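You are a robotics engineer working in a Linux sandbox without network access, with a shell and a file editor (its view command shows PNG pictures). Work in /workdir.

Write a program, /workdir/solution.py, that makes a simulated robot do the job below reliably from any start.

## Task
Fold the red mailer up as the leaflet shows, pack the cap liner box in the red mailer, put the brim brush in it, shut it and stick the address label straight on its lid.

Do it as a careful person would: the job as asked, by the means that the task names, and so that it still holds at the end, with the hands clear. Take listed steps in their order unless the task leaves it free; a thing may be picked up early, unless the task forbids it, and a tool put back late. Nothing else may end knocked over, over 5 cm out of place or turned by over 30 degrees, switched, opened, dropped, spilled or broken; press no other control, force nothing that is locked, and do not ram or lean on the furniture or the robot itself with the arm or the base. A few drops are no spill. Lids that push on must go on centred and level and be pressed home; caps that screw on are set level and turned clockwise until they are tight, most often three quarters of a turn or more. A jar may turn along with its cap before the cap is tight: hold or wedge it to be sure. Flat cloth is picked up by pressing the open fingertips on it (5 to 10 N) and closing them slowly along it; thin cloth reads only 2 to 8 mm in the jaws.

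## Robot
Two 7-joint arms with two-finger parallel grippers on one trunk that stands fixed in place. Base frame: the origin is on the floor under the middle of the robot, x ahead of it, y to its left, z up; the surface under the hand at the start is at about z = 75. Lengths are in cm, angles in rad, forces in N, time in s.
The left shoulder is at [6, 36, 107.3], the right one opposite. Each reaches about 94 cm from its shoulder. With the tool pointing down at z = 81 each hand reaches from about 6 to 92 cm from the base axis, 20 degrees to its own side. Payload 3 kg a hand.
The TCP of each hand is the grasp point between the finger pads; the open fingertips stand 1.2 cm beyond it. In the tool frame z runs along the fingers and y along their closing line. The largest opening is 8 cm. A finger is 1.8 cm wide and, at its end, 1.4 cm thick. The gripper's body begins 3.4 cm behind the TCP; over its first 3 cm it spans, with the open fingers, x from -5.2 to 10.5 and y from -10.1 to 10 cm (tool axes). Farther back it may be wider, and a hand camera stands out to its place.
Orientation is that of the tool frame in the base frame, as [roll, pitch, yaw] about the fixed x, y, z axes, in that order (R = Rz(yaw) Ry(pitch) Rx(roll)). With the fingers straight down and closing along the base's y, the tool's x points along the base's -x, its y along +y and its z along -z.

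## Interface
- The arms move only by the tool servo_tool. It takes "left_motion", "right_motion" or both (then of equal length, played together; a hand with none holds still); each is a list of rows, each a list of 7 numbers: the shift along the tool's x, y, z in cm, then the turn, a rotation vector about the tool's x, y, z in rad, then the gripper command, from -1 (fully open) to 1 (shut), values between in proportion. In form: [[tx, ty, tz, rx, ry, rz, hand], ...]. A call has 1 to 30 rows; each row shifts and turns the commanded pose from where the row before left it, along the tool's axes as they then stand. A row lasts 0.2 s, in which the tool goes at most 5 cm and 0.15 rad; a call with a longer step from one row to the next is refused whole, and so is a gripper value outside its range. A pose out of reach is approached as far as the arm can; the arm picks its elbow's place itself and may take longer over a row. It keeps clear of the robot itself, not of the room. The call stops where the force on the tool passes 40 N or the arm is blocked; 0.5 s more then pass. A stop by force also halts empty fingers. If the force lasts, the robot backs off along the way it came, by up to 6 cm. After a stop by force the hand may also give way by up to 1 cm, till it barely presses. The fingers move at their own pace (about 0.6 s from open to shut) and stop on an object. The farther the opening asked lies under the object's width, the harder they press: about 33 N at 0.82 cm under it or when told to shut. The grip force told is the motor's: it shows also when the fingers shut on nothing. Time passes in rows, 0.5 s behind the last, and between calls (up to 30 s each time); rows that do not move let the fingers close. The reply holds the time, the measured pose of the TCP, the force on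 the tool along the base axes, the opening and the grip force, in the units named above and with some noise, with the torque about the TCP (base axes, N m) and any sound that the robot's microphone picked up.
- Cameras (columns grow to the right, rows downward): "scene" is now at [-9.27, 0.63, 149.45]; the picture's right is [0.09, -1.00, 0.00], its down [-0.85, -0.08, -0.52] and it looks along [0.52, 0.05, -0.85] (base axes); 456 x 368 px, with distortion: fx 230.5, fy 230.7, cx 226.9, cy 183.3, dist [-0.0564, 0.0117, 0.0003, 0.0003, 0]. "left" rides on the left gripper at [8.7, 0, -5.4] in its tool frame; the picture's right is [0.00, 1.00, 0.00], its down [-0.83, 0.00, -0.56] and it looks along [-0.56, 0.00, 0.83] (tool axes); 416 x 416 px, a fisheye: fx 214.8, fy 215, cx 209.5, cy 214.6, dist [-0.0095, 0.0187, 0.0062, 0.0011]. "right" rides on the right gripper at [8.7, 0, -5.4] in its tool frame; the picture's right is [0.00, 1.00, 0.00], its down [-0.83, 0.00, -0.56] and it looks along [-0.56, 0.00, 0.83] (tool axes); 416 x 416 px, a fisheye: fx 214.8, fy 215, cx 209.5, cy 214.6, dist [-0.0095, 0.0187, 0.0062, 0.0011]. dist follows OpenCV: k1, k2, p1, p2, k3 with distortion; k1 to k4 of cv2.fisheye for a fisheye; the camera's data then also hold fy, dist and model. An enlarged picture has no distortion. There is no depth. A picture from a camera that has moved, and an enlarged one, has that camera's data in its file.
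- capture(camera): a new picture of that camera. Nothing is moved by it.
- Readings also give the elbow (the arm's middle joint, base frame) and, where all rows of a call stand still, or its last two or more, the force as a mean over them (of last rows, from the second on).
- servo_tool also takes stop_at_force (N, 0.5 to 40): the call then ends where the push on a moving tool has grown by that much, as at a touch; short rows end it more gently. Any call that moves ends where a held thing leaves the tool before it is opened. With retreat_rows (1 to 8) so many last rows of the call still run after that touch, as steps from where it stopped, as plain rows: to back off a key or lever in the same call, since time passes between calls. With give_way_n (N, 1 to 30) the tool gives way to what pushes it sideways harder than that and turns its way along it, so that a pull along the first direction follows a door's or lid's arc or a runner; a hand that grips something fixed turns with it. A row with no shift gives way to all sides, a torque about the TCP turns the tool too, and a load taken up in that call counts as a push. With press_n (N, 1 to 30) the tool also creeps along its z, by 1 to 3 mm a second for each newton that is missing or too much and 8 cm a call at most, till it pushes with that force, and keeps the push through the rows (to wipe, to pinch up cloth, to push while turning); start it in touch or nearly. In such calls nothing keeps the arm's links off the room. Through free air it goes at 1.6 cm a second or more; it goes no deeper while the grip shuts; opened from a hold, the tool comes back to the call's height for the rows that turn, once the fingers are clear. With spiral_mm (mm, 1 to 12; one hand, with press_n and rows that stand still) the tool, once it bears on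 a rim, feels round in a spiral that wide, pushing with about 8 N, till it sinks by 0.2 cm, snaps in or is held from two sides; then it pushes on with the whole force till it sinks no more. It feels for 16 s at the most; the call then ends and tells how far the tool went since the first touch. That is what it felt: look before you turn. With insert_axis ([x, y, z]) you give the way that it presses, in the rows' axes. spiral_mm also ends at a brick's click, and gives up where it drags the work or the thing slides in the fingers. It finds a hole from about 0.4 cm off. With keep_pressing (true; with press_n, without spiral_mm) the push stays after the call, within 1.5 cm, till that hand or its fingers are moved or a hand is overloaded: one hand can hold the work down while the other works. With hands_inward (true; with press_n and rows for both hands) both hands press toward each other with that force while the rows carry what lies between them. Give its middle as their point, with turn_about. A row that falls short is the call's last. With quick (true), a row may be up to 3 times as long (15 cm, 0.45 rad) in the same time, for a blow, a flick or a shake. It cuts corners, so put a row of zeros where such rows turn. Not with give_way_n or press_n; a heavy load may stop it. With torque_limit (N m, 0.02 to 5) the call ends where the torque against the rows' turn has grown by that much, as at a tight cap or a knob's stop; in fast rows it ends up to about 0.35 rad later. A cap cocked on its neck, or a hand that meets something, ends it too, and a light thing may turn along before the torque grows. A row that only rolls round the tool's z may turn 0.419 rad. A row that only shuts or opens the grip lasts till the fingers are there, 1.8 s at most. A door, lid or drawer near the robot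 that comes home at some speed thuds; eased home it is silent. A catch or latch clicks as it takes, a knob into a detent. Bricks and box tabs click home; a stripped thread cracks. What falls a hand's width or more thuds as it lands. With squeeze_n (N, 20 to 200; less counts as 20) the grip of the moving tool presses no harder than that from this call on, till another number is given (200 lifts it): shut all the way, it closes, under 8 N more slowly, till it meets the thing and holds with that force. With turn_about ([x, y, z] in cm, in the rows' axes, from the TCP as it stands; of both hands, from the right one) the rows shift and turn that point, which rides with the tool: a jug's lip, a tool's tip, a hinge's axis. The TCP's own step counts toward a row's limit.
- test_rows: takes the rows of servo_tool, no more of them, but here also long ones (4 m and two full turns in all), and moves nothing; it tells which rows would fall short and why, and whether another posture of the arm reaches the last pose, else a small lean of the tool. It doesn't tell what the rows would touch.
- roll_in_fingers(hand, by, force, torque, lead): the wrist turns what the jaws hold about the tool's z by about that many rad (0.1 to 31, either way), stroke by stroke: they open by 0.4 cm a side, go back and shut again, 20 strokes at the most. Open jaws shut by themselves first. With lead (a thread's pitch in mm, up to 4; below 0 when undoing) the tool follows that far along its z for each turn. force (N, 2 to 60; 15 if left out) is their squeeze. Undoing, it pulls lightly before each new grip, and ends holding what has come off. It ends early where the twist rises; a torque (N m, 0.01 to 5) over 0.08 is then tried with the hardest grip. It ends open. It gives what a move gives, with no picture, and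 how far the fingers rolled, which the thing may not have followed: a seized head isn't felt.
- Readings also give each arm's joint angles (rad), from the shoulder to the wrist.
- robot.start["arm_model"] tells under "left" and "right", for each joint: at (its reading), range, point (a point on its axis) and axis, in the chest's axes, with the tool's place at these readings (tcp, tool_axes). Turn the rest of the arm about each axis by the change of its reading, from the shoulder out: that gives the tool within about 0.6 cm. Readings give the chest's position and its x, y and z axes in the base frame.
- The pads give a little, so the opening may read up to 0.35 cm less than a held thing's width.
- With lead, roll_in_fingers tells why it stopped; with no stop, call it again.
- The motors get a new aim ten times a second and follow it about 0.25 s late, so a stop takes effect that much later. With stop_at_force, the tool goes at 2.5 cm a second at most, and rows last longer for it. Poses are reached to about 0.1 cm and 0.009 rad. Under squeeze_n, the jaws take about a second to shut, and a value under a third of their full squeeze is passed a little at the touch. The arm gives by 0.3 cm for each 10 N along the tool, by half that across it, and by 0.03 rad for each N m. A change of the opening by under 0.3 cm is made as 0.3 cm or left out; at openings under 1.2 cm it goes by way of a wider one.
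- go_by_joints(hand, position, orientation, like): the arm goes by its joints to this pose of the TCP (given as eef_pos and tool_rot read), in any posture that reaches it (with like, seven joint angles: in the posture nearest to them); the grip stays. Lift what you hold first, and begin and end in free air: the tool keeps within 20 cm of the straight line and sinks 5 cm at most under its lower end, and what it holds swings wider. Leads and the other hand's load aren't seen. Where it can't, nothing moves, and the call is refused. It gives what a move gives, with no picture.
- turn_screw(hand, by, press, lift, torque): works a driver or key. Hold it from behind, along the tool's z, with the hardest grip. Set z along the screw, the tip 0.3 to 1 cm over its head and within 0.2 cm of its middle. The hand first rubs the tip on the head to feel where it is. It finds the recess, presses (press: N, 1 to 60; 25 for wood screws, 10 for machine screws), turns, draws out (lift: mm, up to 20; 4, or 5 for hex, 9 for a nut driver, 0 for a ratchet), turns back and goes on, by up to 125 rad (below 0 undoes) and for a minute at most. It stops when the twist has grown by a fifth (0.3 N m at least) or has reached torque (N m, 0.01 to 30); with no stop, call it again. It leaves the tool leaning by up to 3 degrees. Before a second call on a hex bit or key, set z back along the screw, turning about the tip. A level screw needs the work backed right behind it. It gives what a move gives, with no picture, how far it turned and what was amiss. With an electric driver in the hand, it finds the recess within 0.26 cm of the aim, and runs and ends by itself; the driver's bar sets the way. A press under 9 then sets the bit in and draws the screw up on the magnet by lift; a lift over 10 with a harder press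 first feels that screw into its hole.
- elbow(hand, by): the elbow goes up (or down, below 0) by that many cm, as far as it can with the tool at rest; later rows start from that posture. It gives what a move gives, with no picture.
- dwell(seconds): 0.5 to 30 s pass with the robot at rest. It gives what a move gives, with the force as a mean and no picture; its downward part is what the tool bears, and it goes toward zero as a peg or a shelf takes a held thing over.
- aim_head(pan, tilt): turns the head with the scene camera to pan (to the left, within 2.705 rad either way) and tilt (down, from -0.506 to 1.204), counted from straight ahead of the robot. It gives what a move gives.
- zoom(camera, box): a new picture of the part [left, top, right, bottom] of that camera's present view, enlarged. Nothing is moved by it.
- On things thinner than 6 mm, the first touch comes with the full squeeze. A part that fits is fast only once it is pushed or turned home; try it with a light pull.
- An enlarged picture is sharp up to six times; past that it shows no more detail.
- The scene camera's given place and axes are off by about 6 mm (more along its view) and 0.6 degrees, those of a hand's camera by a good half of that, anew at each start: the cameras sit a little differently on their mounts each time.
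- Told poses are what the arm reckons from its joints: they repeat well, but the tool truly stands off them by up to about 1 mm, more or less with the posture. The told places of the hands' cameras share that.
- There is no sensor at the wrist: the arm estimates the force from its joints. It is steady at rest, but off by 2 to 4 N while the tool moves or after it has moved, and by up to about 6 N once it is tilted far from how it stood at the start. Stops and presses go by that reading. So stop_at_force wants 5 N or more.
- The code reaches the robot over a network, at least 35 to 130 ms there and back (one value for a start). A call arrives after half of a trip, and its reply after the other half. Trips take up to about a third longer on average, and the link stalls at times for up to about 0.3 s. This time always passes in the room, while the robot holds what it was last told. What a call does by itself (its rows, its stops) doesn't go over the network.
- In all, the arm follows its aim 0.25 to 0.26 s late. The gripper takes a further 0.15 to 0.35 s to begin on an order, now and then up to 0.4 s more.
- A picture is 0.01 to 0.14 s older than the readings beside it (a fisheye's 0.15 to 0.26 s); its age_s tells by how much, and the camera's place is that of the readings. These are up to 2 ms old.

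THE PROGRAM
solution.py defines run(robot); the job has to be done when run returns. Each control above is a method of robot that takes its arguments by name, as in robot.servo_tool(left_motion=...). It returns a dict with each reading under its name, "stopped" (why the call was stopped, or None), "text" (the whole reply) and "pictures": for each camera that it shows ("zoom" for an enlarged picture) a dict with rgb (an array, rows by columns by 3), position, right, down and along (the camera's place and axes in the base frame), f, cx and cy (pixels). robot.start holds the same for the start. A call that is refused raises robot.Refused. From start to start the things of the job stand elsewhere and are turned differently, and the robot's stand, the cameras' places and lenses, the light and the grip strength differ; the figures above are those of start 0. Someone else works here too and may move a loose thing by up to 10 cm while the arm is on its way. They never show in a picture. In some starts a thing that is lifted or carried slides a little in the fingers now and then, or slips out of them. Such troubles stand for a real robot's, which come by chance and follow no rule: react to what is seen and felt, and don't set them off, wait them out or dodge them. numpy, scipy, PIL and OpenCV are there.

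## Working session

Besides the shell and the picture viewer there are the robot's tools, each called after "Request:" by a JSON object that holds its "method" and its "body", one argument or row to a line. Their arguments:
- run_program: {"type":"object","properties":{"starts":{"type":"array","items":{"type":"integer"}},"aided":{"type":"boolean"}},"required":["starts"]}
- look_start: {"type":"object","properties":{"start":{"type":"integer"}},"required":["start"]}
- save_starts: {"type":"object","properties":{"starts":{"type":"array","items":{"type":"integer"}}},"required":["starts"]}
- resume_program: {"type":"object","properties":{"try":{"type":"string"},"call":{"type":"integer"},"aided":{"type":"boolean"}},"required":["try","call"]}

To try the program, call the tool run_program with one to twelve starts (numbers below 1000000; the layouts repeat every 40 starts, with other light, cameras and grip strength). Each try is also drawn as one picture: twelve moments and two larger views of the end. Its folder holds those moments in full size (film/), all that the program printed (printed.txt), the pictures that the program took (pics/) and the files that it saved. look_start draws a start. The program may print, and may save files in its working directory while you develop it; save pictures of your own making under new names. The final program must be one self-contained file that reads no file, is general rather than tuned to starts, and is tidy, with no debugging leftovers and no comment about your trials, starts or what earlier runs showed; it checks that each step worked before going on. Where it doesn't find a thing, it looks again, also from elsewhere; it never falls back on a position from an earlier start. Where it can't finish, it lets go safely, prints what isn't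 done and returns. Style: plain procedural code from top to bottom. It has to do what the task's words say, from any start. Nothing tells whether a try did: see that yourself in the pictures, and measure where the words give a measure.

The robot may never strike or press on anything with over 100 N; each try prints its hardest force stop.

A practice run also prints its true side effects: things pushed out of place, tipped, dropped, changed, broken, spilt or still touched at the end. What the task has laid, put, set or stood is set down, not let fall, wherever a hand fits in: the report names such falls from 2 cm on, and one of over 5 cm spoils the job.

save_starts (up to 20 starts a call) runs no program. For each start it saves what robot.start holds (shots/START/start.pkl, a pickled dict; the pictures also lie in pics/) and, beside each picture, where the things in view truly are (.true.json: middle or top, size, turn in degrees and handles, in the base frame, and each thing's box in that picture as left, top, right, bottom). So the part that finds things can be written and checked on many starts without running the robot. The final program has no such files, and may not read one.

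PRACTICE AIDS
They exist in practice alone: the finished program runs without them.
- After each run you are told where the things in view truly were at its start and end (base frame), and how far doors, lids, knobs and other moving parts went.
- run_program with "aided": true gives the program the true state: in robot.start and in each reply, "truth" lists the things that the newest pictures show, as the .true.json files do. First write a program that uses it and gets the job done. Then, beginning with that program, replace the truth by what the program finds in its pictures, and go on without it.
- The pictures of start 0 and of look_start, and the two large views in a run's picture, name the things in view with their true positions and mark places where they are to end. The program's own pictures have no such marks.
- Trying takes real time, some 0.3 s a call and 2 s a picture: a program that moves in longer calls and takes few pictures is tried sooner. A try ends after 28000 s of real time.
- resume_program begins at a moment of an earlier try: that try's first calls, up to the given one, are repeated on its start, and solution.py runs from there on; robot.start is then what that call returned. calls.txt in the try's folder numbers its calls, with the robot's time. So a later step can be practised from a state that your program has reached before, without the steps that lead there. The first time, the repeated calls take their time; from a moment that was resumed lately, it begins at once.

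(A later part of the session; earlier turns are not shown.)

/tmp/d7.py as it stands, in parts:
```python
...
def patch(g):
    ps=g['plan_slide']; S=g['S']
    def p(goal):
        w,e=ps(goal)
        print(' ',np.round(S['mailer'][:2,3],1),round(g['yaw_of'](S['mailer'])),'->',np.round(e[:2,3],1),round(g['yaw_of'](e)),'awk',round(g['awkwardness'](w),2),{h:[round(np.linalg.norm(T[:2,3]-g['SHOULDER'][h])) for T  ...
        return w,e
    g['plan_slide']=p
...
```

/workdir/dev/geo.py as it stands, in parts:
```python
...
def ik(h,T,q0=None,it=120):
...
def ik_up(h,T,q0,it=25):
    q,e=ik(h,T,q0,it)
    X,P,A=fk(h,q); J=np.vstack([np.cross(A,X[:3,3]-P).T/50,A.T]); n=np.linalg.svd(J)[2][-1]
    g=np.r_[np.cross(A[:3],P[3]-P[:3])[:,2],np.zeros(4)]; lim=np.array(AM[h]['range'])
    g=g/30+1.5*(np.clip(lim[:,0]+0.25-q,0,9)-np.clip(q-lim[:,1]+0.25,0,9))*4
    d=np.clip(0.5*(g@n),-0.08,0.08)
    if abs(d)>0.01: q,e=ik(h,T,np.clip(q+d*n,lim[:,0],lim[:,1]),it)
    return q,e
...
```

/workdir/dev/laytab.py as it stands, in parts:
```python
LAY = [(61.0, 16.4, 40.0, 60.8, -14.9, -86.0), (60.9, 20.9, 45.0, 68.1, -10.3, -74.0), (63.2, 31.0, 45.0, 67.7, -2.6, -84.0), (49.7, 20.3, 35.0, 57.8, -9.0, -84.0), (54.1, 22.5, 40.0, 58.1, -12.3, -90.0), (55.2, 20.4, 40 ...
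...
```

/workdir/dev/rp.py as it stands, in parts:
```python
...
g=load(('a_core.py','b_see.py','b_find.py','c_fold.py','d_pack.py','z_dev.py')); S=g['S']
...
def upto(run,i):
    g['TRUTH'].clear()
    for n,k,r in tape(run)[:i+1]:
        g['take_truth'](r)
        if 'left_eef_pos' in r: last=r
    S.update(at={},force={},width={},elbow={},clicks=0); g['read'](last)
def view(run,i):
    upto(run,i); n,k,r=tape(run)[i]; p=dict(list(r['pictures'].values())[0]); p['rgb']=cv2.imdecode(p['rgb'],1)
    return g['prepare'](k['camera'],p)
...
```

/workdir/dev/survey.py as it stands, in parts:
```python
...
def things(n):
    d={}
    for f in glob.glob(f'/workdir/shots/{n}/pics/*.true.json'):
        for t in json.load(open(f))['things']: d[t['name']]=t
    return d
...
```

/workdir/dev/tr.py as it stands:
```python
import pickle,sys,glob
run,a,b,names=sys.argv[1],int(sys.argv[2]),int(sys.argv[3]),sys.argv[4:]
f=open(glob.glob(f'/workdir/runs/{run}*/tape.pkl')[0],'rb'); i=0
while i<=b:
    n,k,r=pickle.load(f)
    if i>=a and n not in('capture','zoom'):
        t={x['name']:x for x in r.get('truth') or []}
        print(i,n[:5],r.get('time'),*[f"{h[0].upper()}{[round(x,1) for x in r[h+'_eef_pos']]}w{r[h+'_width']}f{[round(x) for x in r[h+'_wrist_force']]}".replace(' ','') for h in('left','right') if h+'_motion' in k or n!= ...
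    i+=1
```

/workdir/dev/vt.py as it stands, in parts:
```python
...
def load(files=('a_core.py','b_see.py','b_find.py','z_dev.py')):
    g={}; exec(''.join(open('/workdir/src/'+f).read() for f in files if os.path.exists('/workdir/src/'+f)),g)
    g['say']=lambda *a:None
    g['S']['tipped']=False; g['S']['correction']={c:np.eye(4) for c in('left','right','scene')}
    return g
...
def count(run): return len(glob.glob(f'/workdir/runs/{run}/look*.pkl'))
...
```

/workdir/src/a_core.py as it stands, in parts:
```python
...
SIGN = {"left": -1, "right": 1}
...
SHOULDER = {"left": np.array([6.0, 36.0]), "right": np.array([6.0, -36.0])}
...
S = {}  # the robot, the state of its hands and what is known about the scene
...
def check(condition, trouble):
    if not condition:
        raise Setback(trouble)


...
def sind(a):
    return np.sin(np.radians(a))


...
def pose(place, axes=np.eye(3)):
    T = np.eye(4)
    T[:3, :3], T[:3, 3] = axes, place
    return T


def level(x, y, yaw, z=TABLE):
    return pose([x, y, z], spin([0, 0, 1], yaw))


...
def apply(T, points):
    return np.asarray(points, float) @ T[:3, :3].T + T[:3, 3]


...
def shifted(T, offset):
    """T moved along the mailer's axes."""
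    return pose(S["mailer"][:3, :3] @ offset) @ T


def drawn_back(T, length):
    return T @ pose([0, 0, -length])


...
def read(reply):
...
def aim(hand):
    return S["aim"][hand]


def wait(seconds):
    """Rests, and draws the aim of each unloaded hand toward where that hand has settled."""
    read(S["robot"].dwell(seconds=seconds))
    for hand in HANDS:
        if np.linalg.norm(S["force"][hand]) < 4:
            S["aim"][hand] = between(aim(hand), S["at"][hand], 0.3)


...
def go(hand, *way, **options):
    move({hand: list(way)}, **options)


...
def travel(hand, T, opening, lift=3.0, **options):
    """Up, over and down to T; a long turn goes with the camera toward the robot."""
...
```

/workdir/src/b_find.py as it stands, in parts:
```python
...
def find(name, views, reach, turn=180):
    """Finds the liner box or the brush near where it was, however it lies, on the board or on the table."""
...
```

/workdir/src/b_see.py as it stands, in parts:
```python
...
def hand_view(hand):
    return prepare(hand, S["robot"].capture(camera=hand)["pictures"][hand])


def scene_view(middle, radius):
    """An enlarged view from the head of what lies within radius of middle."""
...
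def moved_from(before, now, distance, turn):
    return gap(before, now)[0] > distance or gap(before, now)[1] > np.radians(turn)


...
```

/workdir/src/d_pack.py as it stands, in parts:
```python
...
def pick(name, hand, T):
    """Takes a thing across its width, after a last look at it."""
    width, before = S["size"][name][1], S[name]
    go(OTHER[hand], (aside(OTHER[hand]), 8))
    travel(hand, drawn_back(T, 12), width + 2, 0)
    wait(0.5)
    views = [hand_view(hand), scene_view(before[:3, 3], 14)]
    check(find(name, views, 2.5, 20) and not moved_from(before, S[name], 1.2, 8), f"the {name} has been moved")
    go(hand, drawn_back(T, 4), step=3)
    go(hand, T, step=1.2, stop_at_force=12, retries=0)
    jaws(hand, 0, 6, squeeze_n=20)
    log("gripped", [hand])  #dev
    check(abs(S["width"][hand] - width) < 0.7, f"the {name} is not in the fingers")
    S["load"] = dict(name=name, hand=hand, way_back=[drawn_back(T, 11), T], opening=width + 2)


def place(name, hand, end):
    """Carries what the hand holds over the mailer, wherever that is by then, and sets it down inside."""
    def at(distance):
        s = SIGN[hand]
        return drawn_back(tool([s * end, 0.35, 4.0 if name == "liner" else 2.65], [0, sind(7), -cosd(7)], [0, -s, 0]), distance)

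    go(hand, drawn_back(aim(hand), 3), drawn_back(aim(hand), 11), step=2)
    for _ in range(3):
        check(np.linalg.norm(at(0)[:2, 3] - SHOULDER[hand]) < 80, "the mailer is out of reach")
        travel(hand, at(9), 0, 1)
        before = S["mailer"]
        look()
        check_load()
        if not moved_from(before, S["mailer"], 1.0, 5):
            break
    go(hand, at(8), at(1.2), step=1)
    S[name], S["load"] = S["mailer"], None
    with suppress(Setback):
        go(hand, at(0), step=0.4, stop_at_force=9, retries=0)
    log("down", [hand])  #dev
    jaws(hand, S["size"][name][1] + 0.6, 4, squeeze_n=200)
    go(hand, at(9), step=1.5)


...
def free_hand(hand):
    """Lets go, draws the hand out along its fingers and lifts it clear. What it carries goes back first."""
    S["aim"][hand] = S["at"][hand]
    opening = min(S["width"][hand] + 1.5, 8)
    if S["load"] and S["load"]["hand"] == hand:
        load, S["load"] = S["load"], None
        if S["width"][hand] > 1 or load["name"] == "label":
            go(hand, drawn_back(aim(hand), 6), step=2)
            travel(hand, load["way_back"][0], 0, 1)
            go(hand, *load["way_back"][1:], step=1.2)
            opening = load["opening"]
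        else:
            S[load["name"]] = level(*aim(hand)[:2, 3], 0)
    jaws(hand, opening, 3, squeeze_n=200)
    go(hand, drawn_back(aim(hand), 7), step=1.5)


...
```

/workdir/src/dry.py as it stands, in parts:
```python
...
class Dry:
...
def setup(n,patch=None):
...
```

```bash
cd /workdir/runs; grep -v "match" 084_start46/log.txt | sed -n '/== pack the cap/,$p' | cut -c1-190 | head -24; echo; grep -v match 084_start61/log.txt | sed -n '5,26p' | cut -c1-190; echo;  grep -v match 084_start53/log.txt | sed -n '/== pack the cap/,$p' | cut -c1-170 | head -40
```

```text
== pack the cap liner box 0 515.9
  found #334 liner q0.68 [-0.27,-0.18,0.00]0.0
  found #334 brush q0.86 [-0.25,-0.22,0.00]-180.0
plan liner [(-1.09, 'right'), (-1.62, 'left')]
  found #339 liner q0.63 [-0.23,-0.18,0.00]1.0
[gripped] #342 R[36.5,31.1,2.2] f[2,3,0] w4.37 d[0.08,-0.06]-0.2 
  look #348 q0.95 e[0.0,0.2]0 Lf=89(-8) Rf=89(-9) 
SETBACK #348 the mailer is out of reach place:1469 < pack:1504 < <lambda>:1652 < carry_out:1670
[state] #348 L[-21.8,-3.6,26.0] f[0,1,1] w7.99 R[12.7,-2.1,13.0] f[2,1,-2] w4.4 d[0.18,-0.02]-0.3 
  look #364 q0.97 e[-0.0,0.1]0 Rf=89(-8) 
  look #369 q0.93 e[-0.0,0.2]0 Rf=89(-9) 
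== pack the cap liner box 1 582.8
  look #374 q0.87 e[0.0,0.2]0 Lf=89(-9) Rf=89(-9) 
[grab] #377 L[-5.5,-4.9,4.3] f[-0,-1,5] w0.3 d[-0.05,-0.02]-0.3 
  look #381 q0.91 e[0.0,0.2]0 lid=-53(-10) Lf=89(-11) 
[carried] #382 L[-5.2,-5.0,4.3] f[-1,-1,8] w0.3 d[0.10,-0.07]-0.0 
  look #389 q0.97 e[-0.0,0.1]1 Lf=89(-10) Rf=89(-9) 
  found #394 liner q0.70 [-0.28,-0.07,0.00]0.5
  found #394 brush q0.86 [-0.25,-0.26,0.00]0.0
plan liner [(-1.19, 'left'), (-1.37, 'right')]
  found #399 liner q0.64 [-0.08,-0.11,0.00]1.5
[gripped] #402 L[28.0,31.3,1.8] f[-0,0,1] w4.37 d[0.09,0.04]-0.7 lid=-55 
  look #408 q0.97 e[-0.0,0.2]-0 Lf=89(-10) Rf=89(-9) 
  >> 409 heard: thud

[at -4.2 -2.3 -62] #20 d[0.13,0.07]0.1 
  look #25 q0.98 e[-0.1,0.1]-0 
  look #32 q0.98 e[-0.0,0.1]-0 
[at 3.6 0.4 -89] #32 d[0.08,0.02]0.0 
[hold] #36 L[-6.0,4.4,0.5] f[-1,-4,19] w7.98 d[0.08,0.12]0.0 
  look #41 q0.94 e[-0.0,0.1]-0 
[lifted] #43 L[-6.1,4.6,0.6] f[0,3,18] w7.99 R[5.4,-6.1,3.9] f[3,-4,1] w2.1 d[0.11,0.41]1.1 F=52 
[astride] #44 L[-6.1,4.6,0.6] f[-1,2,18] w7.99 R[5.5,-6.7,3.3] f[-2,-1,-0] w1.22 d[0.11,0.41]1.1 
[pinch] #45 L[-6.0,4.5,0.6] f[-0,2,18] w7.99 R[5.4,-6.4,3.5] f[-2,1,3] w0.29 d[0.11,0.41]1.1 F=60 
[carried] #47 R[5.4,-6.6,3.4] f[-0,1,4] w0.29 d[-0.11,0.07]1.1 tilt4 F=63 
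[hold] #51 L[-10.0,16.2,0.6] f[1,-10,16] w1.56 d[0.07,0.16]1.1 F=61 
[swung] #53 L[-10.0,16.5,0.6] f[-0,-1,13] w1.54 R[5.5,-1.3,11.9] f[0,0,0] w0.3 d[0.13,2.39]2.1 tilt52 F=25 B=51 
[carried] #58 R[5.5,-6.6,3.6] f[4,-2,7] w0.28 d[0.32,0.20]0.0 F=61 B=38 
[hold] #60 L[-14.4,1.1,0.6] f[-1,-2,7] w0.0 d[0.23,0.24]0.0 
[hold] #66 R[17.5,0.0,0.6] f[2,-8,24] w7.01 d[0.26,0.33]0.0 F=51 
  look #72 q0.91 e[-0.0,0.1]-0 
  !! 73 left hand out of reach, approached as far as the arm can row 12 (row 12: the arm is stretched; short by 2.3 cm and 0.0 rad)
SETBACK #73 a hand could not go its way move:196 < go:203 < crease_back:1023 < crease_walls:1083
[state] #73 L[-9.7,23.3,25.1] f[-1,1,-0] w6.99 R[17.4,-0.3,0.6] f[1,-8,23] w7.0 d[0.08,0.00]0.1 
  !! 75 left hand out of reach, approached as far as the arm can row 1 (row 1: the arm is stretched; short by 0.8 cm and 0.0 rad)
  !! 78 left hand out of reach, approached as far as the arm can row 1 (row 1: the arm is stretched; short by 2.1 cm and 0.0 rad)
  look #86 q0.92 e[-0.1,0.1]-0 

== pack the cap liner box 0 489.3
  found #311 liner q0.76 [0.12,0.09,0.00]-0.5
  found #311 brush q0.83 [0.15,0.15,0.00]-179.5
plan liner [(-0.94, 'left'), (-1.13, 'right')]
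  found #316 liner q0.71 [-0.12,-0.15,0.00]-1.0
[gripped] #319 L[37.7,1.8,2.8] f[2,-3,16] w0.0 d[0.07,-0.10]0.9 
SETBACK #319 the liner is not in the fingers pick:1457 < pack:1503 < <lambda>:1652 < carry_out:1670
[state] #319 L[37.7,1.8,2.8] f[2,-3,16] w0.0 R[69.3,-2.5,28.0] f[-1,-0,1] w7.98 d[0.07,-0.10]0.9 
  look #332 q0.97 e[0.1,0.1]-1 Lf=89(-8) 
  look #337 q0.95 e[0.1,0.1]-1 Lf=89(-8) 
== pack the cap liner box 1 543.9
  found #342 liner q0.75 [0.15,0.10,0.00]-1.0
  found #342 brush q0.82 [0.19,0.11,0.00]-0.5
plan liner [(-1.49, 'left'), (-1.66, 'right')]
  found #347 liner q0.69 [-0.34,-0.21,0.00]-1.0
[gripped] #350 L[39.8,1.4,2.3] f[-2,-2,7] w4.38 d[0.06,-0.13]1.0 
  STOP 352 stopped in row 5 (left hand): the held thing left the tool; the commanded pose is now the measured one
SETBACK #353 the liner has slipped out check_load:141 < move:195 < go:203 < travel:217
[state] #353 L[24.6,-2.0,13.9] f[1,-1,2] w0.04 R[69.3,-2.4,28.0] f[-1,0,1] w7.98 d[0.06,-0.13]1.0 
  look #366 q0.98 e[0.1,0.1]-1 
  look #371 q0.95 e[0.1,0.1]-1 Lf=89(-9) 
== pack the cap liner box 2 601.5
  packed? liner 0.46
  found #381 liner q0.76 [-0.10,0.23,-1.20]179.0
  found #381 brush q0.83 [0.23,0.11,0.00]-180.0
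plan liner [(0.18, 'left'), (0.08, 'left')]
  found #386 liner q0.78 [-1.91,-0.06,-1.20]-180.0
SETBACK #386 the liner has been moved pick:1452 < pack:1503 < <lambda>:1652 < carry_out:1670
[state] #386 L[29.5,-11.3,11.9] f[1,-0,2] w6.5 R[69.1,-2.5,28.0] f[0,-0,-0] w7.98 d[0.07,-0.11]1.0 
  look #399 q0.97 e[0.1,0.1]-1 Lf=89(-9) 
  look #404 q0.96 e[0.1,0.1]-1 Lf=89(-9) 
== pack the cap liner box 3 660.2
  packed? liner 0.47
  found #414 liner q0.72 [-0.07,0.10,-1.20]-179.5
  found #414 brush q0.83 [0.15,0.15,0.00]0.5
plan liner [(0.18, 'left'), (0.08, 'left')]
  found #419 liner q0.77 [-1.90,-0.08,-1.20]-179.0
SETBACK #419 the liner has been moved pick:1452 < pack:1503 < <lambda>:1652 < carry_out:1670
[state] #419 L[29.6,-11.2,11.9] f[1,-0,2] w6.5 R[69.0,-2.3,27.9] f[-0,-0,-1] w7.98 d[0.07,-0.10]1.1 
  look #432 q0.98 e[0.1,0.1]-1 
```

```bash
cd /workdir/runs; grep -v "match" 084_start46/log.txt | sed -n '/heard: thud/,$p' | cut -c1-190 | head -6; cd ../dev; python tr.py 084_start46 402 414 "red mailer" "cap liner box" | cut -c1-220;  python tr.py 084_start53 312 320 "cap liner box" "brim brush" "label feeder"| cut -c1-250; python - <<'E'
from rp import *
upto('084_start53',386); print(g['TRUTH']['cap liner box'])
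ims=[(255*(view('084_start53',i)['rgb']/255)**.6).astype(np.uint8) for i in (315,385)]
ims+= [(255*(view('084_start46',i)['rgb']/255)**.6).astype(np.uint8) for i in (408,)]
cv2.imwrite('/tmp/a.png',np.hstack([cv2.resize(i,(500,500)) for i in ims])[...,::-1])
E
```

```text
  >> 409 heard: thud
  look #413 q0.00 e[75.7,11.6]-26 Lf=89(-10) Rf=89(-9) 
SETBACK #413 the mailer is not seen as it was expected look:589 < place:1472 < pack:1504 < <lambda>:1652
[state] #413 L[-3.7,-0.9,12.9] f[-1,-0,2] w4.37 R[83.8,31.2,28.0] f[-1,-1,-1] w7.96 d[3.83,-17.75]58.2 tilt145 
  look #429 q0.00 e[-73.4,11.6]-90 Lf=89(-10) Rf=89(-9) 
  look #429 q0.00 e[108.4,-15.4]-50 Lf=89(-10) Rf=89(-9) 
402 servo 632.0 L[71.2,-7.5,77.9]w4.37f[0,0,1] [50.1,28.4,75.2]y-109.0t0 [70.7,-11.7,76.7]y85.0t2
403 servo 633.7 L[72.4,-3.6,88.1]w4.37f[1,0,0] [50.1,28.4,75.2]y-109.0t0 [72.0,-7.8,87.0]y85.0t2
404 servo 637.4 L[50.4,32.3,89.1]w4.37f[0,0,1] [40.6,44.7,75.1]y-108.0t0 [49.7,28.8,86.5]y75.0t23
405 dwell 638.5 L[50.4,32.3,89.1]w4.37f[0,0,1] R[44.0,-44.5,104.2]w7.96f[-1,0,0] [40.6,44.7,75.1]y-108.0t0 [49.7,28.8,86.5]y75.0t23
409 servo 641.0 L[40.8,48.7,89.2]w4.37f[0,1,2] [22.5,46.8,8.3]y-50.0t145 [40.0,45.2,86.6]y75.0t23
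410 dwell 642.0 L[40.8,48.8,89.1]w4.37f[0,1,2] R[44.0,-44.5,104.2]w7.96f[0,1,-1] [22.5,46.8,7.9]y-50.0t145 [40.1,45.2,86.5]y75.0t23
414 servo 644.9 R[43.9,-44.5,104.2]w7.96f[0,1,-1] [22.5,46.8,7.9]y-50.0t145 [40.1,45.2,86.5]y75.0t23
312 servo 500.9 R[48.7,-46.0,104.2]w7.98f[0,1,0] [57.3,-14.8,76.6]y179.0t0 [57.4,-7.3,76.7]y179.0t0 [57.1,-29.9,79.5]y179.0t0
313 servo 505.7 L[48.7,-12.1,89.3]w6.5f[-1,0,3] [57.3,-14.8,76.6]y179.0t0 [57.4,-7.3,76.7]y179.0t0 [57.1,-29.9,79.5]y179.0t0
314 dwell 506.8 L[48.7,-12.0,89.3]w6.5f[-2,0,2] R[48.7,-46.0,104.2]w7.98f[0,1,1] [57.3,-14.8,76.6]y179.0t0 [57.4,-7.3,76.7]y179.0t0 [57.1,-29.9,79.5]y179.0t0
317 servo 509.9 L[51.5,-13.4,81.9]w6.5f[-2,-1,2] [56.8,-19.4,76.6]y178.0t0 [57.4,-7.3,76.7]y179.0t0 [57.1,-29.9,79.5]y179.0t0
318 servo 512.1 L[53.0,-14.1,78.4]w6.5f[-1,0,5] [56.9,-19.9,76.6]y178.0t0 [57.4,-7.3,76.7]y179.0t0 [57.1,-29.9,79.5]y179.0t0
319 servo 516.1 L[53.0,-14.2,78.9]w0.0f[-3,-2,16] [57.0,-16.9,77.0]y178.0t10 [57.4,-7.3,76.7]y179.0t0 [57.1,-29.9,79.5]y179.0t0
320 servo 517.3 R[48.6,-46.0,104.2]w7.98f[0,1,1] [57.0,-16.9,77.0]y178.0t10 [57.4,-7.3,76.7]y179.0t0 [57.1,-29.9,79.5]y179.0t0
{'name': 'cap liner box', 'centre': [46.8, -11.1, 76.2], 'size': [10.5, 4.5, 1.7], 'yaw': 140.0, 'tilt': 171, 'foot_top_z': [74.4, 77.9]}
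```

View /tmp/a.png

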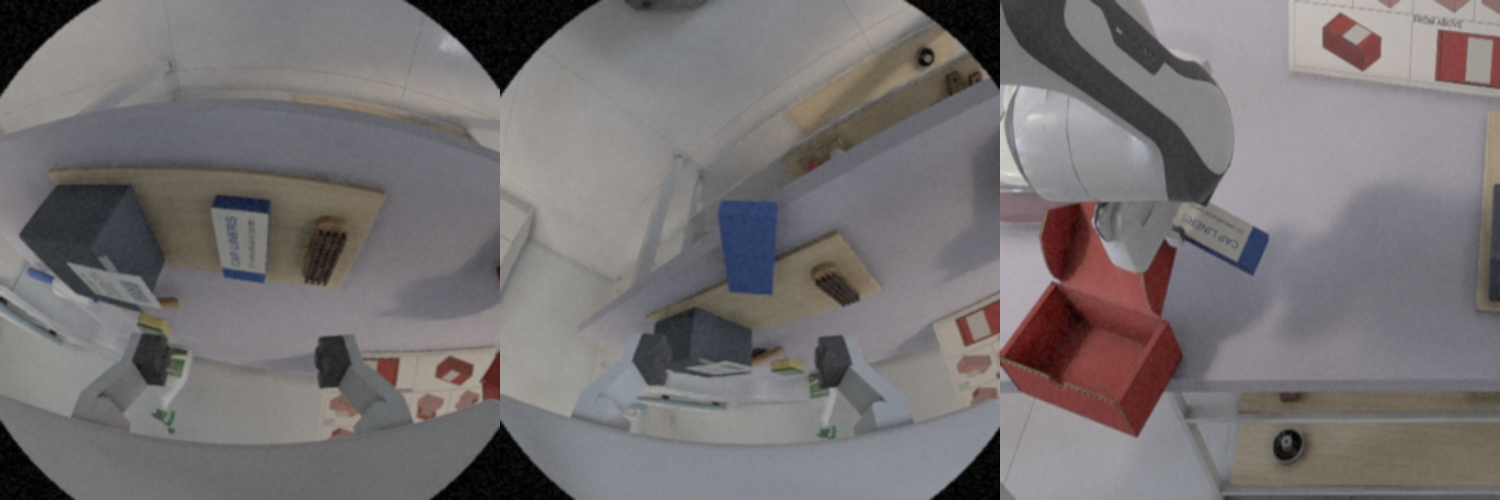

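```bash
cd /workdir/src; cat dry.py; cat ../dev/geo.py | head -90; ls ../dev
```

```text
"""kinematic dry run over layouts: reach, arm-arm distance, clearance from the things"""
import sys; sys.path.insert(0,'/workdir/dev')
import geo, pickle, numpy as np
from survey import things
from laytab import LAY
def load(*files):
    g={}; exec(''.join(open('/workdir/src/'+f).read() for f in files),g); return g
class Dry:
    def __init__(s,n,g):
        s.g=g; s.start=pickle.load(open(f'/workdir/shots/{n}/start.pkl','rb')); s.H=g['HANDS']
        s.q={h:np.array(s.start[h+'_joint angles']) for h in s.H}; s.T={h:geo.fk(h,s.q[h])[0] for h in s.H}; s.w={h:8 for h in s.H}; s.t=0; s.rep={}; s.start=s.reply(); s.skip=False
    def reply(s):
        r={'stopped':None,'time':round(s.t,1),'text':'click'}
        for h in s.H:
            r[h+'_eef_pos']=s.T[h][:3,3].tolist(); r[h+'_tool_rot']=geo.Rot.from_matrix(s.T[h][:3,:3]).as_euler('xyz').tolist(); r[h+'_width']=max(s.w[h],0.3)
            r[h+'_wrist_force']=[0,0,20 if s.T[h][2,3]<82.4 and abs(s.T[h][2,2])<0.3 else 0]
        return r
    def put(s,kind,val,what):
        f=sys._getframe(); 
        while f.f_code.co_name in ('put','servo_tool','move','go','jaws','travel','park','lift_off','let_go','carry','hold_down','<lambda>'): 
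            last=f; f=f.f_back
        k=(f.f_code.co_name+'.'+last.f_code.co_name,kind)
        if k not in s.rep or val<s.rep[k][0]: s.rep[k]=(round(val,1),what,f.f_lineno)
    def servo_tool(s,left_motion=None,right_motion=None,**kw):
        M={'left':left_motion,'right':right_motion}; n=len(left_motion or right_motion); S=s.g['S']
        for i in range(n):
            for h,m in M.items():
                if m:
                    r=m[i]; assert np.linalg.norm(r[:3])<=5 and np.linalg.norm(r[3:6])<=0.15
                    s.T[h]=s.T[h]@geo.pose(r[:3],geo.Rot.from_rotvec(r[3:6]).as_matrix()); s.w[h]=(1-r[6])*4
                    s.q[h],e=geo.ik_up(h,s.T[h],s.q[h],25); e=e[0]+20*e[1]
                    if e>0.15: s.put('MISS'+h[0].upper(),-e,'q'+''.join(str(j+1) for j,(q,(a,b)) in enumerate(zip(s.q[h],geo.AM[h]['range'])) if min(q-a,b-q)<0.02))
                    elif s.q[h][3]>2.95: s.put('tight'+h[0].upper(),-s.q[h][3]*10,'')
                    elif s.q[h][3]<0.75: s.put('far'+h[0].upper(),s.q[h][3],'')
            s.t+=0.2
            if i%2 and i<n-1: continue
            sp={h:geo.spheres(h,s.q[h],s.w[h]) for h in s.H}
            d=geo.apart(sp['left'],sp['right'])
            if d[0]<(2.5 if d[1]>3 else 0.5): s.put('near',d[0],d[1:])
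            for h in s.H:
                if not M[h]: continue
                for name,(F,size) in s.obs.items():
                    if name in ('liner','brush') and (s.g['gap'](S[name],F)[0]>3 or sys._getframe(3).f_code.co_name=='pack' or sys._getframe(2).f_code.co_name=='pack'): continue
                    b=sp[h] if name not in ('table','label','board') else sp[h][sp[h][:,4]>0]
                    o=np.abs((b[:,:3]-F[:3,3])@F[:3,:3])-np.array(size)/2; dd=np.linalg.norm(o.clip(0),axis=1)-b[:,3]; k=dd.argmin()
                    if dd[k]<0.6 and not(name in('liner','brush') and dd[k]>-0.8 and s.w[h]<4.6): s.put(h[0].upper()+':'+name,dd[k],int(b[k,4]))
        s.t+=0.6
        return s.reply()
    def dwell(s,seconds): s.t+=seconds; return s.reply()
def setup(n,patch=None):
    g=load('a_core.py','c_fold.py','d_pack.py'); S=g['S']; D=Dry(n,g); T=things(n); level=g['level']; pose=g['pose']
    g['SIZE']={'liner':(10.5,4.5,1.7),'brush':(9,3.2,1.8),'label':(6,8.5,0)}
    for k in ('fmt','log','say','heard','look','look_at'): g[k]=lambda *a,**k:None
    g['bear_down']=lambda h,T,f: g['go'](h,T)
    def survey():
        m=T['red mailer']; S['mailer']=level(*m['centre'][:2],m['yaw']); r=LAY[n]; S['edge']=E=r[2]; B=level(r[3],r[4],r[5])
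        c=g['apply'](B,[[i*7.5,j*16.5,0] for i in (-1,1) for j in (-1,1)])[:,:2]; c=c[np.argsort(-c[:,1])[:2]]; c=c[np.argsort(c[:,0])]
        S['board']=bl=float(max(np.interp([E+1,E+19],c[:,0],c[:,1])))
        for k,name in (('liner','cap liner box'),('brush','brim brush'),('label','address label')): t=T[name]; S[k]=level(*t['centre'][:2],t['yaw'],np.mean(t['foot_top_z']) if k=='label' else t['foot_top_z'][1])
        S['fold']={k:0 for k in ('front','back','lid','tuck')}
        D.obs={'table':(pose([E+50,0,74]),(100,300,2)),'board':(B@pose([0,0,.4]),(15,33,.8)),'feeder':(S['label']@pose([0,4,-3.75]),(12,11.8,7.5)),'label':(S['label'],(6,8.5,.1)),
          'liner':(S['liner']@pose([0,0,-.85]),(10.5,4.5,1.7)),'brush':(S['brush']@pose([0,0,-.9]),(9,3.2,1.8)),'cap':(pose([E+39,bl+63,80.4]),(40,24,10.8)),'leaflet':(pose([E+44,bl+15,75],g['spin']([0,1,0],30))@pose([5,0,15]),(10,44,34))}
        g['park']('left','right') if 0 else None
    g['survey']=survey
    if patch: patch(g)
    return g,D
def one(n,patch=None):
    g,D=setup(n,patch)
    import os
    only=os.environ.get('ONLY')
    if only:
        S=g['S']; S.update(robot=D,at={},force={},width={}); g['read'](D.start); S.update(aim=dict(S['at']),opening=dict(S['width'])); g['survey']()
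        st=only.split(',')
        if st[0]!='f':
            S['mailer']=g['spot']('crease' if st[0]=='e' else 'erect'); S['fold'].update(front=85,back=85)
            g['move']({h:[g['parked'](h)] for h in g['HANDS']}); D.rep={}
        if st[0] in 'psl' : S['fold'].update(lid=-59,tuck=55,back=90)
        def go(D):
            for x in st:
                if x=='f': g['raise_front_and_back']()
                if x=='e': g['erect_sides']()
                if x=='w': g['pinch_tuck']('left'); g['prepare_lid']()
                if x=='p': g['pack']('liner',(),4.0); g['pack']('brush',('liner',),2.9)
                if x=='s': g['shut_lid']()
                if x=='l': g['take_label'](); g['stick_label']()
        g['run']=go
    try: g['run'](D)
    except g['Setback'] as e: D.rep['end','setback']=(0,str(e),0)
    return f"{n} E{g['S']['edge']:.0f} bl{g['S']['board']:.0f} t{D.t:.0f}: "+' | '.join(f"{k[0]} {k[1]} {v[0]} {v[1]}" for k,v in D.rep.items())
if __name__=='__main__':
    from multiprocessing import Pool
    import collections
    d=collections.defaultdict(list)
    for l in Pool(2).imap(one,[int(a) for a in sys.argv[1:]] or range(40)):
        n=l.split()[0]
        for it in l.split(': ',1)[1].strip().split(' | '):
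            p=it.split(' ',3)
            if len(p)>=3: d[p[0].split('.')[0],p[1]].append((float(p[2]),n,p[3] if len(p)>3 else ''))
    for k,v in d.items():
        v.sort(); seen=[]; v=[x for x in v if x[1] not in seen and not seen.append(x[1])]
        print(*k,len(v),' '.join(f"{n}:{x}{w if i==0 else ''}" for i,(x,n,w) in enumerate(v[:7])))
from lib import *
import pickle
AM=pickle.load(open('/workdir/shots/0/start.pkl','rb'))['arm_model']
CH=np.array([0,0,107.3])
def rodr(a,t):
    K=np.array([[0,-a[2],a[1]],[a[2],0,-a[0]],[-a[1],a[0],0]]); return np.eye(3)+np.sin(t)*K+(1-np.cos(t))*K@K
def fk(h,q):
    m=AM[h]; R=np.eye(3); t=np.zeros(3); P=[];A=[]
    for i in range(7):
        a=unit(m['axis'][i]); p=np.array(m['point'][i])+CH
        P.append(R@p+t); A.append(R@a)
        Q=rodr(a,q[i]-m['at'][i]); t=t+R@(p-Q@p); R=R@Q
    Ra=np.array(m['tool_axes']).T
    return pose(R@(np.array(m['tcp'])+CH)+t,R@Ra),np.array(P),np.array(A)
def ik(h,T,q0=None,it=120):
    m=AM[h]; lim=np.array(m['range']); q=np.array(m['at'] if q0 is None else q0,float)
    for k in range(it):
        X,P,A=fk(h,q)
        e=np.r_[(T[:3,3]-X[:3,3])/50,Rot.from_matrix(T[:3,:3]@X[:3,:3].T).as_rotvec()]
        if np.linalg.norm(e)<2e-4: break
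        J=np.vstack([np.cross(A,X[:3,3]-P).T/50,A.T]); n=np.linalg.norm(e)
        if n>0.15: e*=0.15/n
        free=np.ones(7)
        for _ in range(2):
            Jf=J*free; dq=Jf.T@np.linalg.solve(Jf@Jf.T+1e-4*np.eye(6),e)
            bad=((q+dq<lim[:,0])|(q+dq>lim[:,1]))
            if not bad.any(): break
            free[bad]=0
        q=np.clip(q+dq,lim[:,0],lim[:,1])
    X=fk(h,q)[0]
    return q,gap(X,T)
def ik_up(h,T,q0,it=25):
    q,e=ik(h,T,q0,it)
    X,P,A=fk(h,q); J=np.vstack([np.cross(A,X[:3,3]-P).T/50,A.T]); n=np.linalg.svd(J)[2][-1]
    g=np.r_[np.cross(A[:3],P[3]-P[:3])[:,2],np.zeros(4)]; lim=np.array(AM[h]['range'])
    g=g/30+1.5*(np.clip(lim[:,0]+0.25-q,0,9)-np.clip(q-lim[:,1]+0.25,0,9))*4
    d=np.clip(0.5*(g@n),-0.08,0.08)
    if abs(d)>0.01: q,e=ik(h,T,np.clip(q+d*n,lim[:,0],lim[:,1]),it)
    return q,e
def spheres(h,q,w):
    """hand, wrist and forearm as spheres: (centre, radius, part)"""
    T,P,A=fk(h,q); out=[]
    def tl(p,r,n): out.append((*(T@[*p,1])[:3],r,n))
    for s in (-1,1):
        for x in (-0.3,0.3):
            for z,y in ((0.55,0.7),(-0.2,0.7),(-1.2,1.3),(-2.2,1.9),(-3,1.9)): tl((x,s*(w/2+y),z),0.68,0)
    for y in np.linspace(-8.6,8.6,9):
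        for x in (-0.5,0.5): tl((x,y,-5.0),1.6,1)
        for x in (-1,1): tl((x,y*0.95,-7.2),2.1,1); tl((x,y*0.9,-9.0),2.1,1)
    tl((9.4,0,-6.4),2.1,2)
    for s in np.linspace(0,1,4): tl((3+5*s,0,-10+2.5*s),0.8,2)
    for z in (-12.5,-14.5): tl((0,0,z),4.5,3)
    sg=1
    tl((0,6.3,-12.5),2.2,3); tl((-3.6,0,-6.8),2.0,2)
    for z,r in ((-18,4.8),(-21,5),(-25,4.4)): tl((0,0,z),r,4)
    W=P[5]; a6=A[5]*(1 if h=='right' else -1); a5=unit(P[3]-W)
    mid=(T@[0,0,-20.7,1])[:3]
    out.append((*((W+mid)/2),5.2,4))
    for s,r in ((0,5.2),(4,5),(9,4.8)): out.append((*(W+a6*s),r,5))
    for s in (6,12,18): out.append((*(W+a5*s+a6*8),4.2,5))
    for s in (22,28,34): out.append((*(W+a5*s+a6*1),6,5))
    return np.array(out)
def apart(a,b):
    d=np.linalg.norm(a[:,None,:3]-b[None,:,:3],axis=2)-a[:,None,3]-b[None,:,3]
    i,j=np.unravel_index(d.argmin(),d.shape); return d[i,j],int(a[i,4]),int(b[j,4])
bak10
bak11
dr
dry.py
e1.py
e10.py
e11.py
e12.py
e13.py
e14.py
e15.py
e16.py
e2.py
e3.py
e4.py
e5.py
e6.py
e7.py
e8.py
e9.py
geo.py
lay.pkl
lay.py
lay0.png
lay1.png
laytab.py
lib.py
mk
names.py
ortho.png
reach.py
rp.py
s1.py
s2.py
s3.py
s4.py
sim.py
survey.py
t1.py
t2.py
t3.py
tq
tr.py
ts
v1.py
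v10.py
v11.py
v12.py
v13.py
v14.py
v15.py
v2.py
v3.py
v4.py
v5.py
v6.py
v7.py
v8.py
v9.py
vt.py
```

```bash
cd /workdir/dev; cat laytab.py | head -12; cat > v16.py <<'E'
from rp import *
from laytab import LAY
out={}
for n in range(40):
    st=pickle.load(open(f'/workdir/shots/{n}/start.pkl','rb'))
    S.update(at={},force={},width={},elbow={},clicks=0); g['read'](st)
    V=[g['prepare'](c,p) for c,p in st['pictures'].items()]
    S['mailer']=g['level'](58,15,0); e=g['table_edge'](V); out[n]=round(float(e),1)
print(' '.join(f"{n}:{e}({e-LAY[n][2]:+.0f})" for n,e in out.items()))
pickle.dump(out,open('edges.pkl','wb'))
E
python v16.py
```

```text
LAY = [(61.0, 16.4, 40.0, 60.8, -14.9, -86.0), (60.9, 20.9, 45.0, 68.1, -10.3, -74.0), (63.2, 31.0, 45.0, 67.7, -2.6, -84.0), (49.7, 20.3, 35.0, 57.8, -9.0, -84.0), (54.1, 22.5, 40.0, 58.1, -12.3, -90.0), (55.2, 20.4, 40.0, 63.2, -14.5, -77.0), (59.9, 22.1, 40.0, 64.2, -11.0, 85.0), (67.1, 25.5, 50.0, 72.8, -7.9, -82.0), (59.4, 11.0, 45.0, 64.5, -27.9, -84.0), (62.3, 19.3, 45.0, 69.6, -9.2, -91.0), (56.0, 16.2, 45.0, 68.9, -18.3, -85.0), (62.9, 29.5, 50.0, 74.2, -3.5, -85.0), (54.5, 14.4, 40.0, 61.0, -18.8, -74.0), (55.5, 21.4, 45.0, 57.2, -20.3, 179.0), (56.4, 24.1, 45.0, 67.1, -5.1, -91.0), (62.4, 25.9, 50.0, 72.0, -6.6, -80.0), (61.6, 15.0, 45.0, 64.9, -19.2, -93.0), (58.3, 14.5, 40.0, 62.0, -19.9, -91.0), (52.1, 23.6, 35.0, 54.1, -9.9, -87.0), (65.5, 15.6, 50.0, 73.8, -16.5, -92.0), (56.0, 14.3, 45.0, 67.6, -17.7, -91.0), (66.3, 10.9, 50.0, 75.3, -21.3, -101.0), (48.9, 15.1, 35.0, 57.3, -16.5, -82.0), (53.1, 20.2, 40.0, 59.1, -15.0, -93.0), (51.2, 18.6, 35.0, 56.3, -17.0, -90.0), (54.7, 5.4, 40.0, 64.4, -23.1, -93.0), (59.1, 19.3, 45.0, 69.3, -12.7, -84.0), (57.8, 26.4, 40.0, 61.7, -4.0, -83.0), (44.8, 5.6, 35.0, 56.0, -28.4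, -94.0), (56.1, 30.8, 40.0, 60.8, -4.1, -79.0), (56.1, 10.9, 35.0, 58.6, -21.1, -80.0), (47.6, 28.2, 35.0, 55.0, -8.8, -88.0), (57.0, 14.2, 40.0, 62.1, -20.3, -72.0), (63.9, 7.2, 50.0, 74.1, -25.1, -94.0), (62.5, 24.2, 50.0, 71.0, -11.2, -85.0), (62.6, 17.8, 45.0, 63.2, -15.8, -89.0), (56.3, 17.3, 45.0, 63.9, -17.5, 90.0), (56.9, 17.1, 40.0, 62.9, -16.7, -101.0), (59.4, 13.7, 40.0, 61.4, -19.3, -92.0), (53.1, 14.1, 35.0, 44.7, -27.8, 178.0)]
def layout():
    m = S['truth']['red mailer']['centre']; r = min(LAY, key=lambda r: np.hypot(r[0]-m[0], r[1]-m[1]))
    S['edge'] = r[2]; S['board'] = pose([r[3], r[4], 75], rot([0, 0, 1], r[5]))
    c = np.array([(S['board'] @ [i*7.5, j*16.5, 0, 1])[:2] for i in (-1, 1) for j in (-1, 1)]); c = c[np.argsort(-c[:, 1])[:2]]; c = c[np.argsort(c[:, 0])]
    S['bl'] = float(max(np.interp([r[2] + 1, r[2] + 19], c[:, 0], c[:, 1])))
    say('layout', LAY.index(r), 'edge', r[2], 'bl', round(S['bl'], 1))
0:39.8(-0) 1:44.6(-0) 2:44.5(-0) 3:34.8(-0) 4:40.3(+0) 5:39.0(-1) 6:40.3(+0) 7:49.6(-0) 8:44.4(-1) 9:45.3(+0) 10:45.0(+0) 11:49.1(-1) 12:41.6(+2) 13:44.8(-0) 14:44.6(-0) 15:50.3(+0) 16:44.8(-0) 17:39.7(-0) 18:34.9(-0) 19:50.2(+0) 20:44.0(-1) 21:55.1(+5) 22:35.2(+0) 23:39.6(-0) 24:35.1(+0) 25:40.2(+0) 26:45.3(+0) 27:40.2(+0) 28:35.1(+0) 29:39.9(-0) 30:34.8(-0) 31:34.7(-0) 32:39.9(-0) 33:49.7(-0) 34:49.8(-0) 35:44.8(-0) 36:45.2(+0) 37:39.8(-0) 38:39.3(-1) 39:34.9(-0)
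```

```bash
cd /workdir/src; python - <<'E'
def sub(f,a,b):
    s=open(f).read(); assert s.count(a)>=1,(f,a); open(f,'w').write(s.replace(a,b))
sub('d_pack.py','''    go(hand, drawn_back(aim(hand), 3), drawn_back(aim(hand), 11), step=2)
    for _ in range(3):
        check(np.linalg.norm(at(0)[:2, 3] - SHOULDER[hand]) < 80, "the mailer is out of reach")
        travel(hand, at(9), 0, 1)
''','''    go(hand, drawn_back(aim(hand), 3), drawn_back(aim(hand), 11), step=2)
    x, y, _ = apply(np.linalg.inv(S["mailer"]), aim(hand)[:3, 3])
    if y > 0:
        travel(hand, shifted(at(9), [np.copysign(21, x) - SIGN[hand] * end, 0, 0]), 0, 0)
    for _ in range(3):
        check(np.linalg.norm(at(0)[:2, 3] - SHOULDER[hand]) < 80, "the mailer is out of reach")
        travel(hand, at(9), 0, 0)
''')
sub('d_pack.py','''    """Carries what the hand holds over the mailer, wherever that is by then, and sets it down inside."""''','''    """Carries what the hand holds around the lid and over the mailer, wherever that is by then, and sets it down inside."""''')
sub('d_pack.py','travel(hand, load["way_back"][0], 0, 1)','travel(hand, load["way_back"][0], 0, 5)')
sub('d_pack.py','''    travel(hand, drawn_back(T, 12), width + 2, 0)
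    wait(0.5)
    views = [hand_view(hand), scene_view(before[:3, 3], 14)]
    check(find(name, views, 2.5, 20) and not moved_from(before, S[name], 1.2, 8), f"the {name} has been moved")
    go(hand, drawn_back(T, 4), step=3)
''','''    travel(hand, drawn_back(T, 12), width + 2, 0)
    for distance in (12, 4):
        go(hand, drawn_back(T, distance), step=3)
        wait(0.5)
        check(find(name, [hand_view(hand), scene_view(before[:3, 3], 14)], 2.5, 20) or distance < 5, f"the {name} has been moved")
        change, S[name] = np.linalg.inv(before) @ S[name], before
        check(abs(change[1, 3]) < 0.8 and abs(change[1, 0]) < sind(8) or distance < 5, f"the {name} has been moved")
''')
s=open('dry.py').read()
i=s.index('def setup'); j=s.index("if __name__")
s=s[:i]+'''def setup(n,patch=None):
    g=load('a_core.py','b_see.py','b_find.py','c_fold.py','d_pack.py'); S=g['S']; D=Dry(n,g); T=things(n); level=g['level']; pose=g['pose']
    for k in ('fmt','log','say','heard','look','hand_view','scene_view','setback','mailer_views'): g[k]=lambda *a,**k:[None]
    g['find']=lambda *a:True; g['packed']=lambda name,hand: bool(g['overlook'](hand,S['mailer'][:3,3],24))
    lab=[True,True,False]; g['find_label']=lambda *a:lab.pop(0)
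    g['bear_down']=lambda h,T,f: g['go'](h,T)
    ck=g['check']; g['check']=lambda c,t: ck(c or 'fingers' in t or 'slipped' in t,t)
    def survey():
        m=T['red mailer']; S['mailer']=level(*m['centre'][:2],m['yaw']); r=LAY[n]; S['edge']=E=55 if n==21 else r[2]; B=level(r[3],r[4],r[5])
        c=g['apply'](B,[[i*7.5,j*16.5,0] for i in (-1,1) for j in (-1,1)])[:,:2]; c=c[np.argsort(-c[:,1])[:2]]; c=c[np.argsort(c[:,0])]
        S['board']=bl=float(max(np.interp([E+1,E+19],c[:,0],c[:,1])))
        for k,name in (('liner','cap liner box'),('brush','brim brush'),('feeder','address label')): t=T[name]; S[k]=level(*t['centre'][:2],t['yaw'],np.mean(t['foot_top_z']) if k=='feeder' else t['foot_top_z'][1])
        S['fold']=dict.fromkeys(g['HINGES'],0); S['size']={k:g['LIES'][k][0][0] for k in ('liner','brush')}
        D.obs={'table':(pose([E+50,0,74]),(100,300,2)),'board':(B@pose([0,0,.4]),(15,33,.8)),'feeder':(S['feeder']@pose([0,4,-3.75]),(12,11.8,7.5)),'label':(S['feeder'],(6,8.5,.1)),
          'liner':(S['liner']@pose([0,0,-.85]),(10.5,4.5,1.7)),'brush':(S['brush']@pose([0,0,-.9]),(9,3.2,1.8)),'cap':(pose([E+39,bl+63,80.4]),(40,24,10.8)),'leaflet':(pose([E+44,bl+15,75],g['spin']([0,1,0],30))@pose([5,0,15]),(10,44,34))}
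    g['survey']=survey
    if patch: patch(g)
    return g,D
def one(n,patch=None):
    g,D=setup(n,patch)
    import os
    st=os.environ.get('ONLY','f,e,w,p,s,l').split(',')
    S=g['S']; S.update(robot=D,at={},force={},width={},elbow={},clicks=0,load=None,tipped=False); g['read'](D.start); S.update(aim=dict(S['at']),opening=dict(S['width'])); g['survey']()
    if st[0]!='f':
        S['mailer']=g['spot']('crease' if st[0]=='e' else 'erect'); S['fold'].update(front=85,back=85)
        g['move']({h:[g['parked'](h)] for h in g['HANDS']}); D.rep={}
    if st[0] in 'psl' : S['fold'].update(lid=-55,tuck=52,back=90)
    try:
        for x in st:
            if x=='f':
                for k in range(3): g['view_from_around'](k)
                g['seek']=(lambda f:f)(g['seek']); g['overlook']('right',S['feeder'][:3,3],24)
                g['crease_walls']()
            if x=='e': g['prepare_right'](); g['erect_left'](); g['erect_right']()
            if x=='w': g['fold_left_wing'](); g['bend_lid_back']()
            if x=='p':
                D.obs['lid']=(S['mailer']@g['pose']([0,10.5,11.5]),(14.7,5.2,11.6)); D.obs['box']=(S['mailer']@g['pose']([0,0,2.2]),(16.6,9.8,.1))
                g['pack']('liner'); g['pack']('brush'); del D.obs['lid'],D.obs['box']
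            if x=='s': g['shut_lid']()
            if x=='l': g['take_label'](); g['stick_label']()
    except g['Setback'] as e: D.rep['end','setback']=(0,str(e),0)
    return f"{n} E{g['S']['edge']:.0f} bl{g['S']['board']:.0f} t{D.t:.0f}: "+' | '.join(f"{k[0]} {k[1]} {v[0]} {v[1]}" for k,v in D.rep.items())
'''+s[j:]
s=s.replace("r[h+'_width']=max(s.w[h],0.3)","r[h+'_width']=max(s.w[h],0.3); r[h+'_elbow']=[0,0,0]")
s=s.replace("sys._getframe(3).f_code.co_name=='pack' or sys._getframe(2).f_code.co_name=='pack'","S['load'] or sys._getframe(3).f_code.co_name=='pick'")
open('dry.py','w').write(s)
E
time python dry.py 21 6 2>&1 | cut -c1-200
```

```text
lift_front near 1 21:1.9(5, 1)
swing_base near 2 21:0.5(5, 4) 6:1.5
crease_back farL 1 21:0.5
crease_back MISSL 1 21:-75.5q
crease_back L:table 1 21:-5.04
crease_back L:cap 1 21:-2.44
fold_ears near 2 21:-2.2(5, 5) 6:1.0
roll_side near 2 21:-2.2(5, 5) 6:2.2
latch_side near 2 21:-2.0(5, 5) 6:1.5
erect_left near 1 21:1.4(5, 5)
place R:lid 2 21:-1.61 6:-1.6
place R:box 2 21:0.00 6:0.0
shut_lid MISSL 1 21:-31.2q
shut_lid farL 1 21:0.3
shut_lid near 1 21:0.5(1, 1)
overlook MISSL 1 21:-34.6q
stick_label MISSL 1 21:-55.4q
stick_label L:cap 1 21:-2.12
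slide_to_edge near 1 6:2.1(5, 4)
crease_back near 1 6:2.2(5, 5)
erect_right near 1 6:2.0(5, 4)
erect_right MISSR 1 6:-76.7q56
pinch_tuck MISSR 1 6:-145.1q5
crease_wing L:cap 1 6:-1.21
fold_left_wing MISSR 1 6:-144.7q3567
hold_side MISSR 1 6:-116.5q567
hold_side R:feeder 1 6:0.05
real	0m7.048s
user	0m12.905s
sys	0m0.096s
```

```bash
cd /workdir/src; python - <<'E'
s=open('dry.py').read()
s=s.replace("""                    s.q[h],e=geo.ik_up(h,s.T[h],s.q[h],25); e=e[0]+20*e[1]
""","""                    q0=s.q[h]; s.q[h],e=geo.ik_up(h,s.T[h],s.q[h],25); e=e[0]+20*e[1]
""")
s=s.replace("""                    elif s.q[h][3]>2.95""","""                    if e>0.15:
                        q,e2=geo.ik(h,s.T[h],None); s.q[h]=q if e2[0]<0.1 else q0
                    elif s.q[h][3]>2.95""")
open('dry.py','w').write(s)
E
time python dry.py 2>&1 | cut -c1-170
```

```text
swing_base near 31 11:-3.9(5, 4) 15:-2.4 2:-2.0 7:-1.5 14:-1.2 34:-1.1 27:-0.6
crease_back near 29 11:1.8(5, 5) 15:2.0 18:2.0 2:2.0 27:2.0 3:2.0 31:2.1
fold_ears near 40 21:-2.4(5, 5) 12:-2.2 17:-2.2 32:-2.2 38:-2.2 39:-2.1 10:-2.0
roll_side near 35 25:-4.0(5, 5) 30:-4.0 32:-3.9 17:-3.5 12:-3.3 28:-3.2 38:-3.2
latch_side near 36 25:-3.6(5, 5) 30:-3.6 32:-3.6 17:-3.2 12:-3.0 38:-2.9 10:-2.8
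erect_left near 22 25:0.1(5, 5) 28:0.2 30:0.2 8:0.2 32:0.3 33:0.6 17:0.8
erect_right near 36 11:1.6(5, 4) 14:1.6 15:1.6 18:1.6 2:1.6 27:1.6 29:1.6
crease_wing L:cap 22 6:-1.21 36:-0.8 18:-0.6 22:-0.6 24:-0.6 28:-0.6 3:-0.6
place L:lid 25 0:-1.61 1:-1.6 11:-1.6 12:-1.6 13:-1.6 14:-1.6 15:-1.6
place L:box 23 0:0.00 1:0.0 11:0.0 13:0.0 14:0.0 15:0.0 18:0.0
lift_front near 25 34:1.2(5, 1) 11:1.3 1:1.5 10:1.5 8:1.5 12:1.6 15:1.6
slide_to_edge L:cap 6 2:-1.72 29:-1.5 11:-0.5 30:-0.5 32:0.4 24:0.6
raise_side L:cap 8 18:0.11 22:0.1 24:0.1 28:0.1 3:0.1 30:0.1 31:0.1
nudge_back L:cap 8 18:-0.01 22:-0.0 24:-0.0 28:-0.0 3:-0.0 30:-0.0 31:-0.0
roll_side L:cap 8 18:0.11 22:0.1 24:0.1 28:0.1 3:0.1 30:0.1 31:0.1
place R:lid 17 10:-1.61 12:-1.6 16:-1.6 17:-1.6 19:-1.6 20:-1.6 21:-1.6
place R:box 17 10:0.00 12:0.0 16:0.0 17:0.0 19:0.0 20:0.0 21:0.0
slide_to_edge near 3 18:1.3(5, 4) 7:1.5 6:2.1
erect_right MISSR 1 6:-41.0q56
slide_to_edge R:feeder 3 9:0.12 36:0.2 7:0.3
raise_side near 2 28:2.3(5, 5) 8:2.3
nudge_back near 3 28:-0.0(1, 5) 8:-0.0 30:2.3
swing_base farR 1 10:0.7
prepare_side near 4 30:1.9(5, 5) 25:2.0 32:2.0 17:2.3
crease_back farL 1 21:0.5
crease_back MISSL 1 21:-27.3q
shut_lid MISSL 1 21:-0.6q
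shut_lid farL 1 21:0.6
crease_front tightL 2 27:-29.7 29:-29.7
fold_ears L:cap 1 28:0.55
real	1m40.302s
user	3m14.304s
sys	0m0.195s
```

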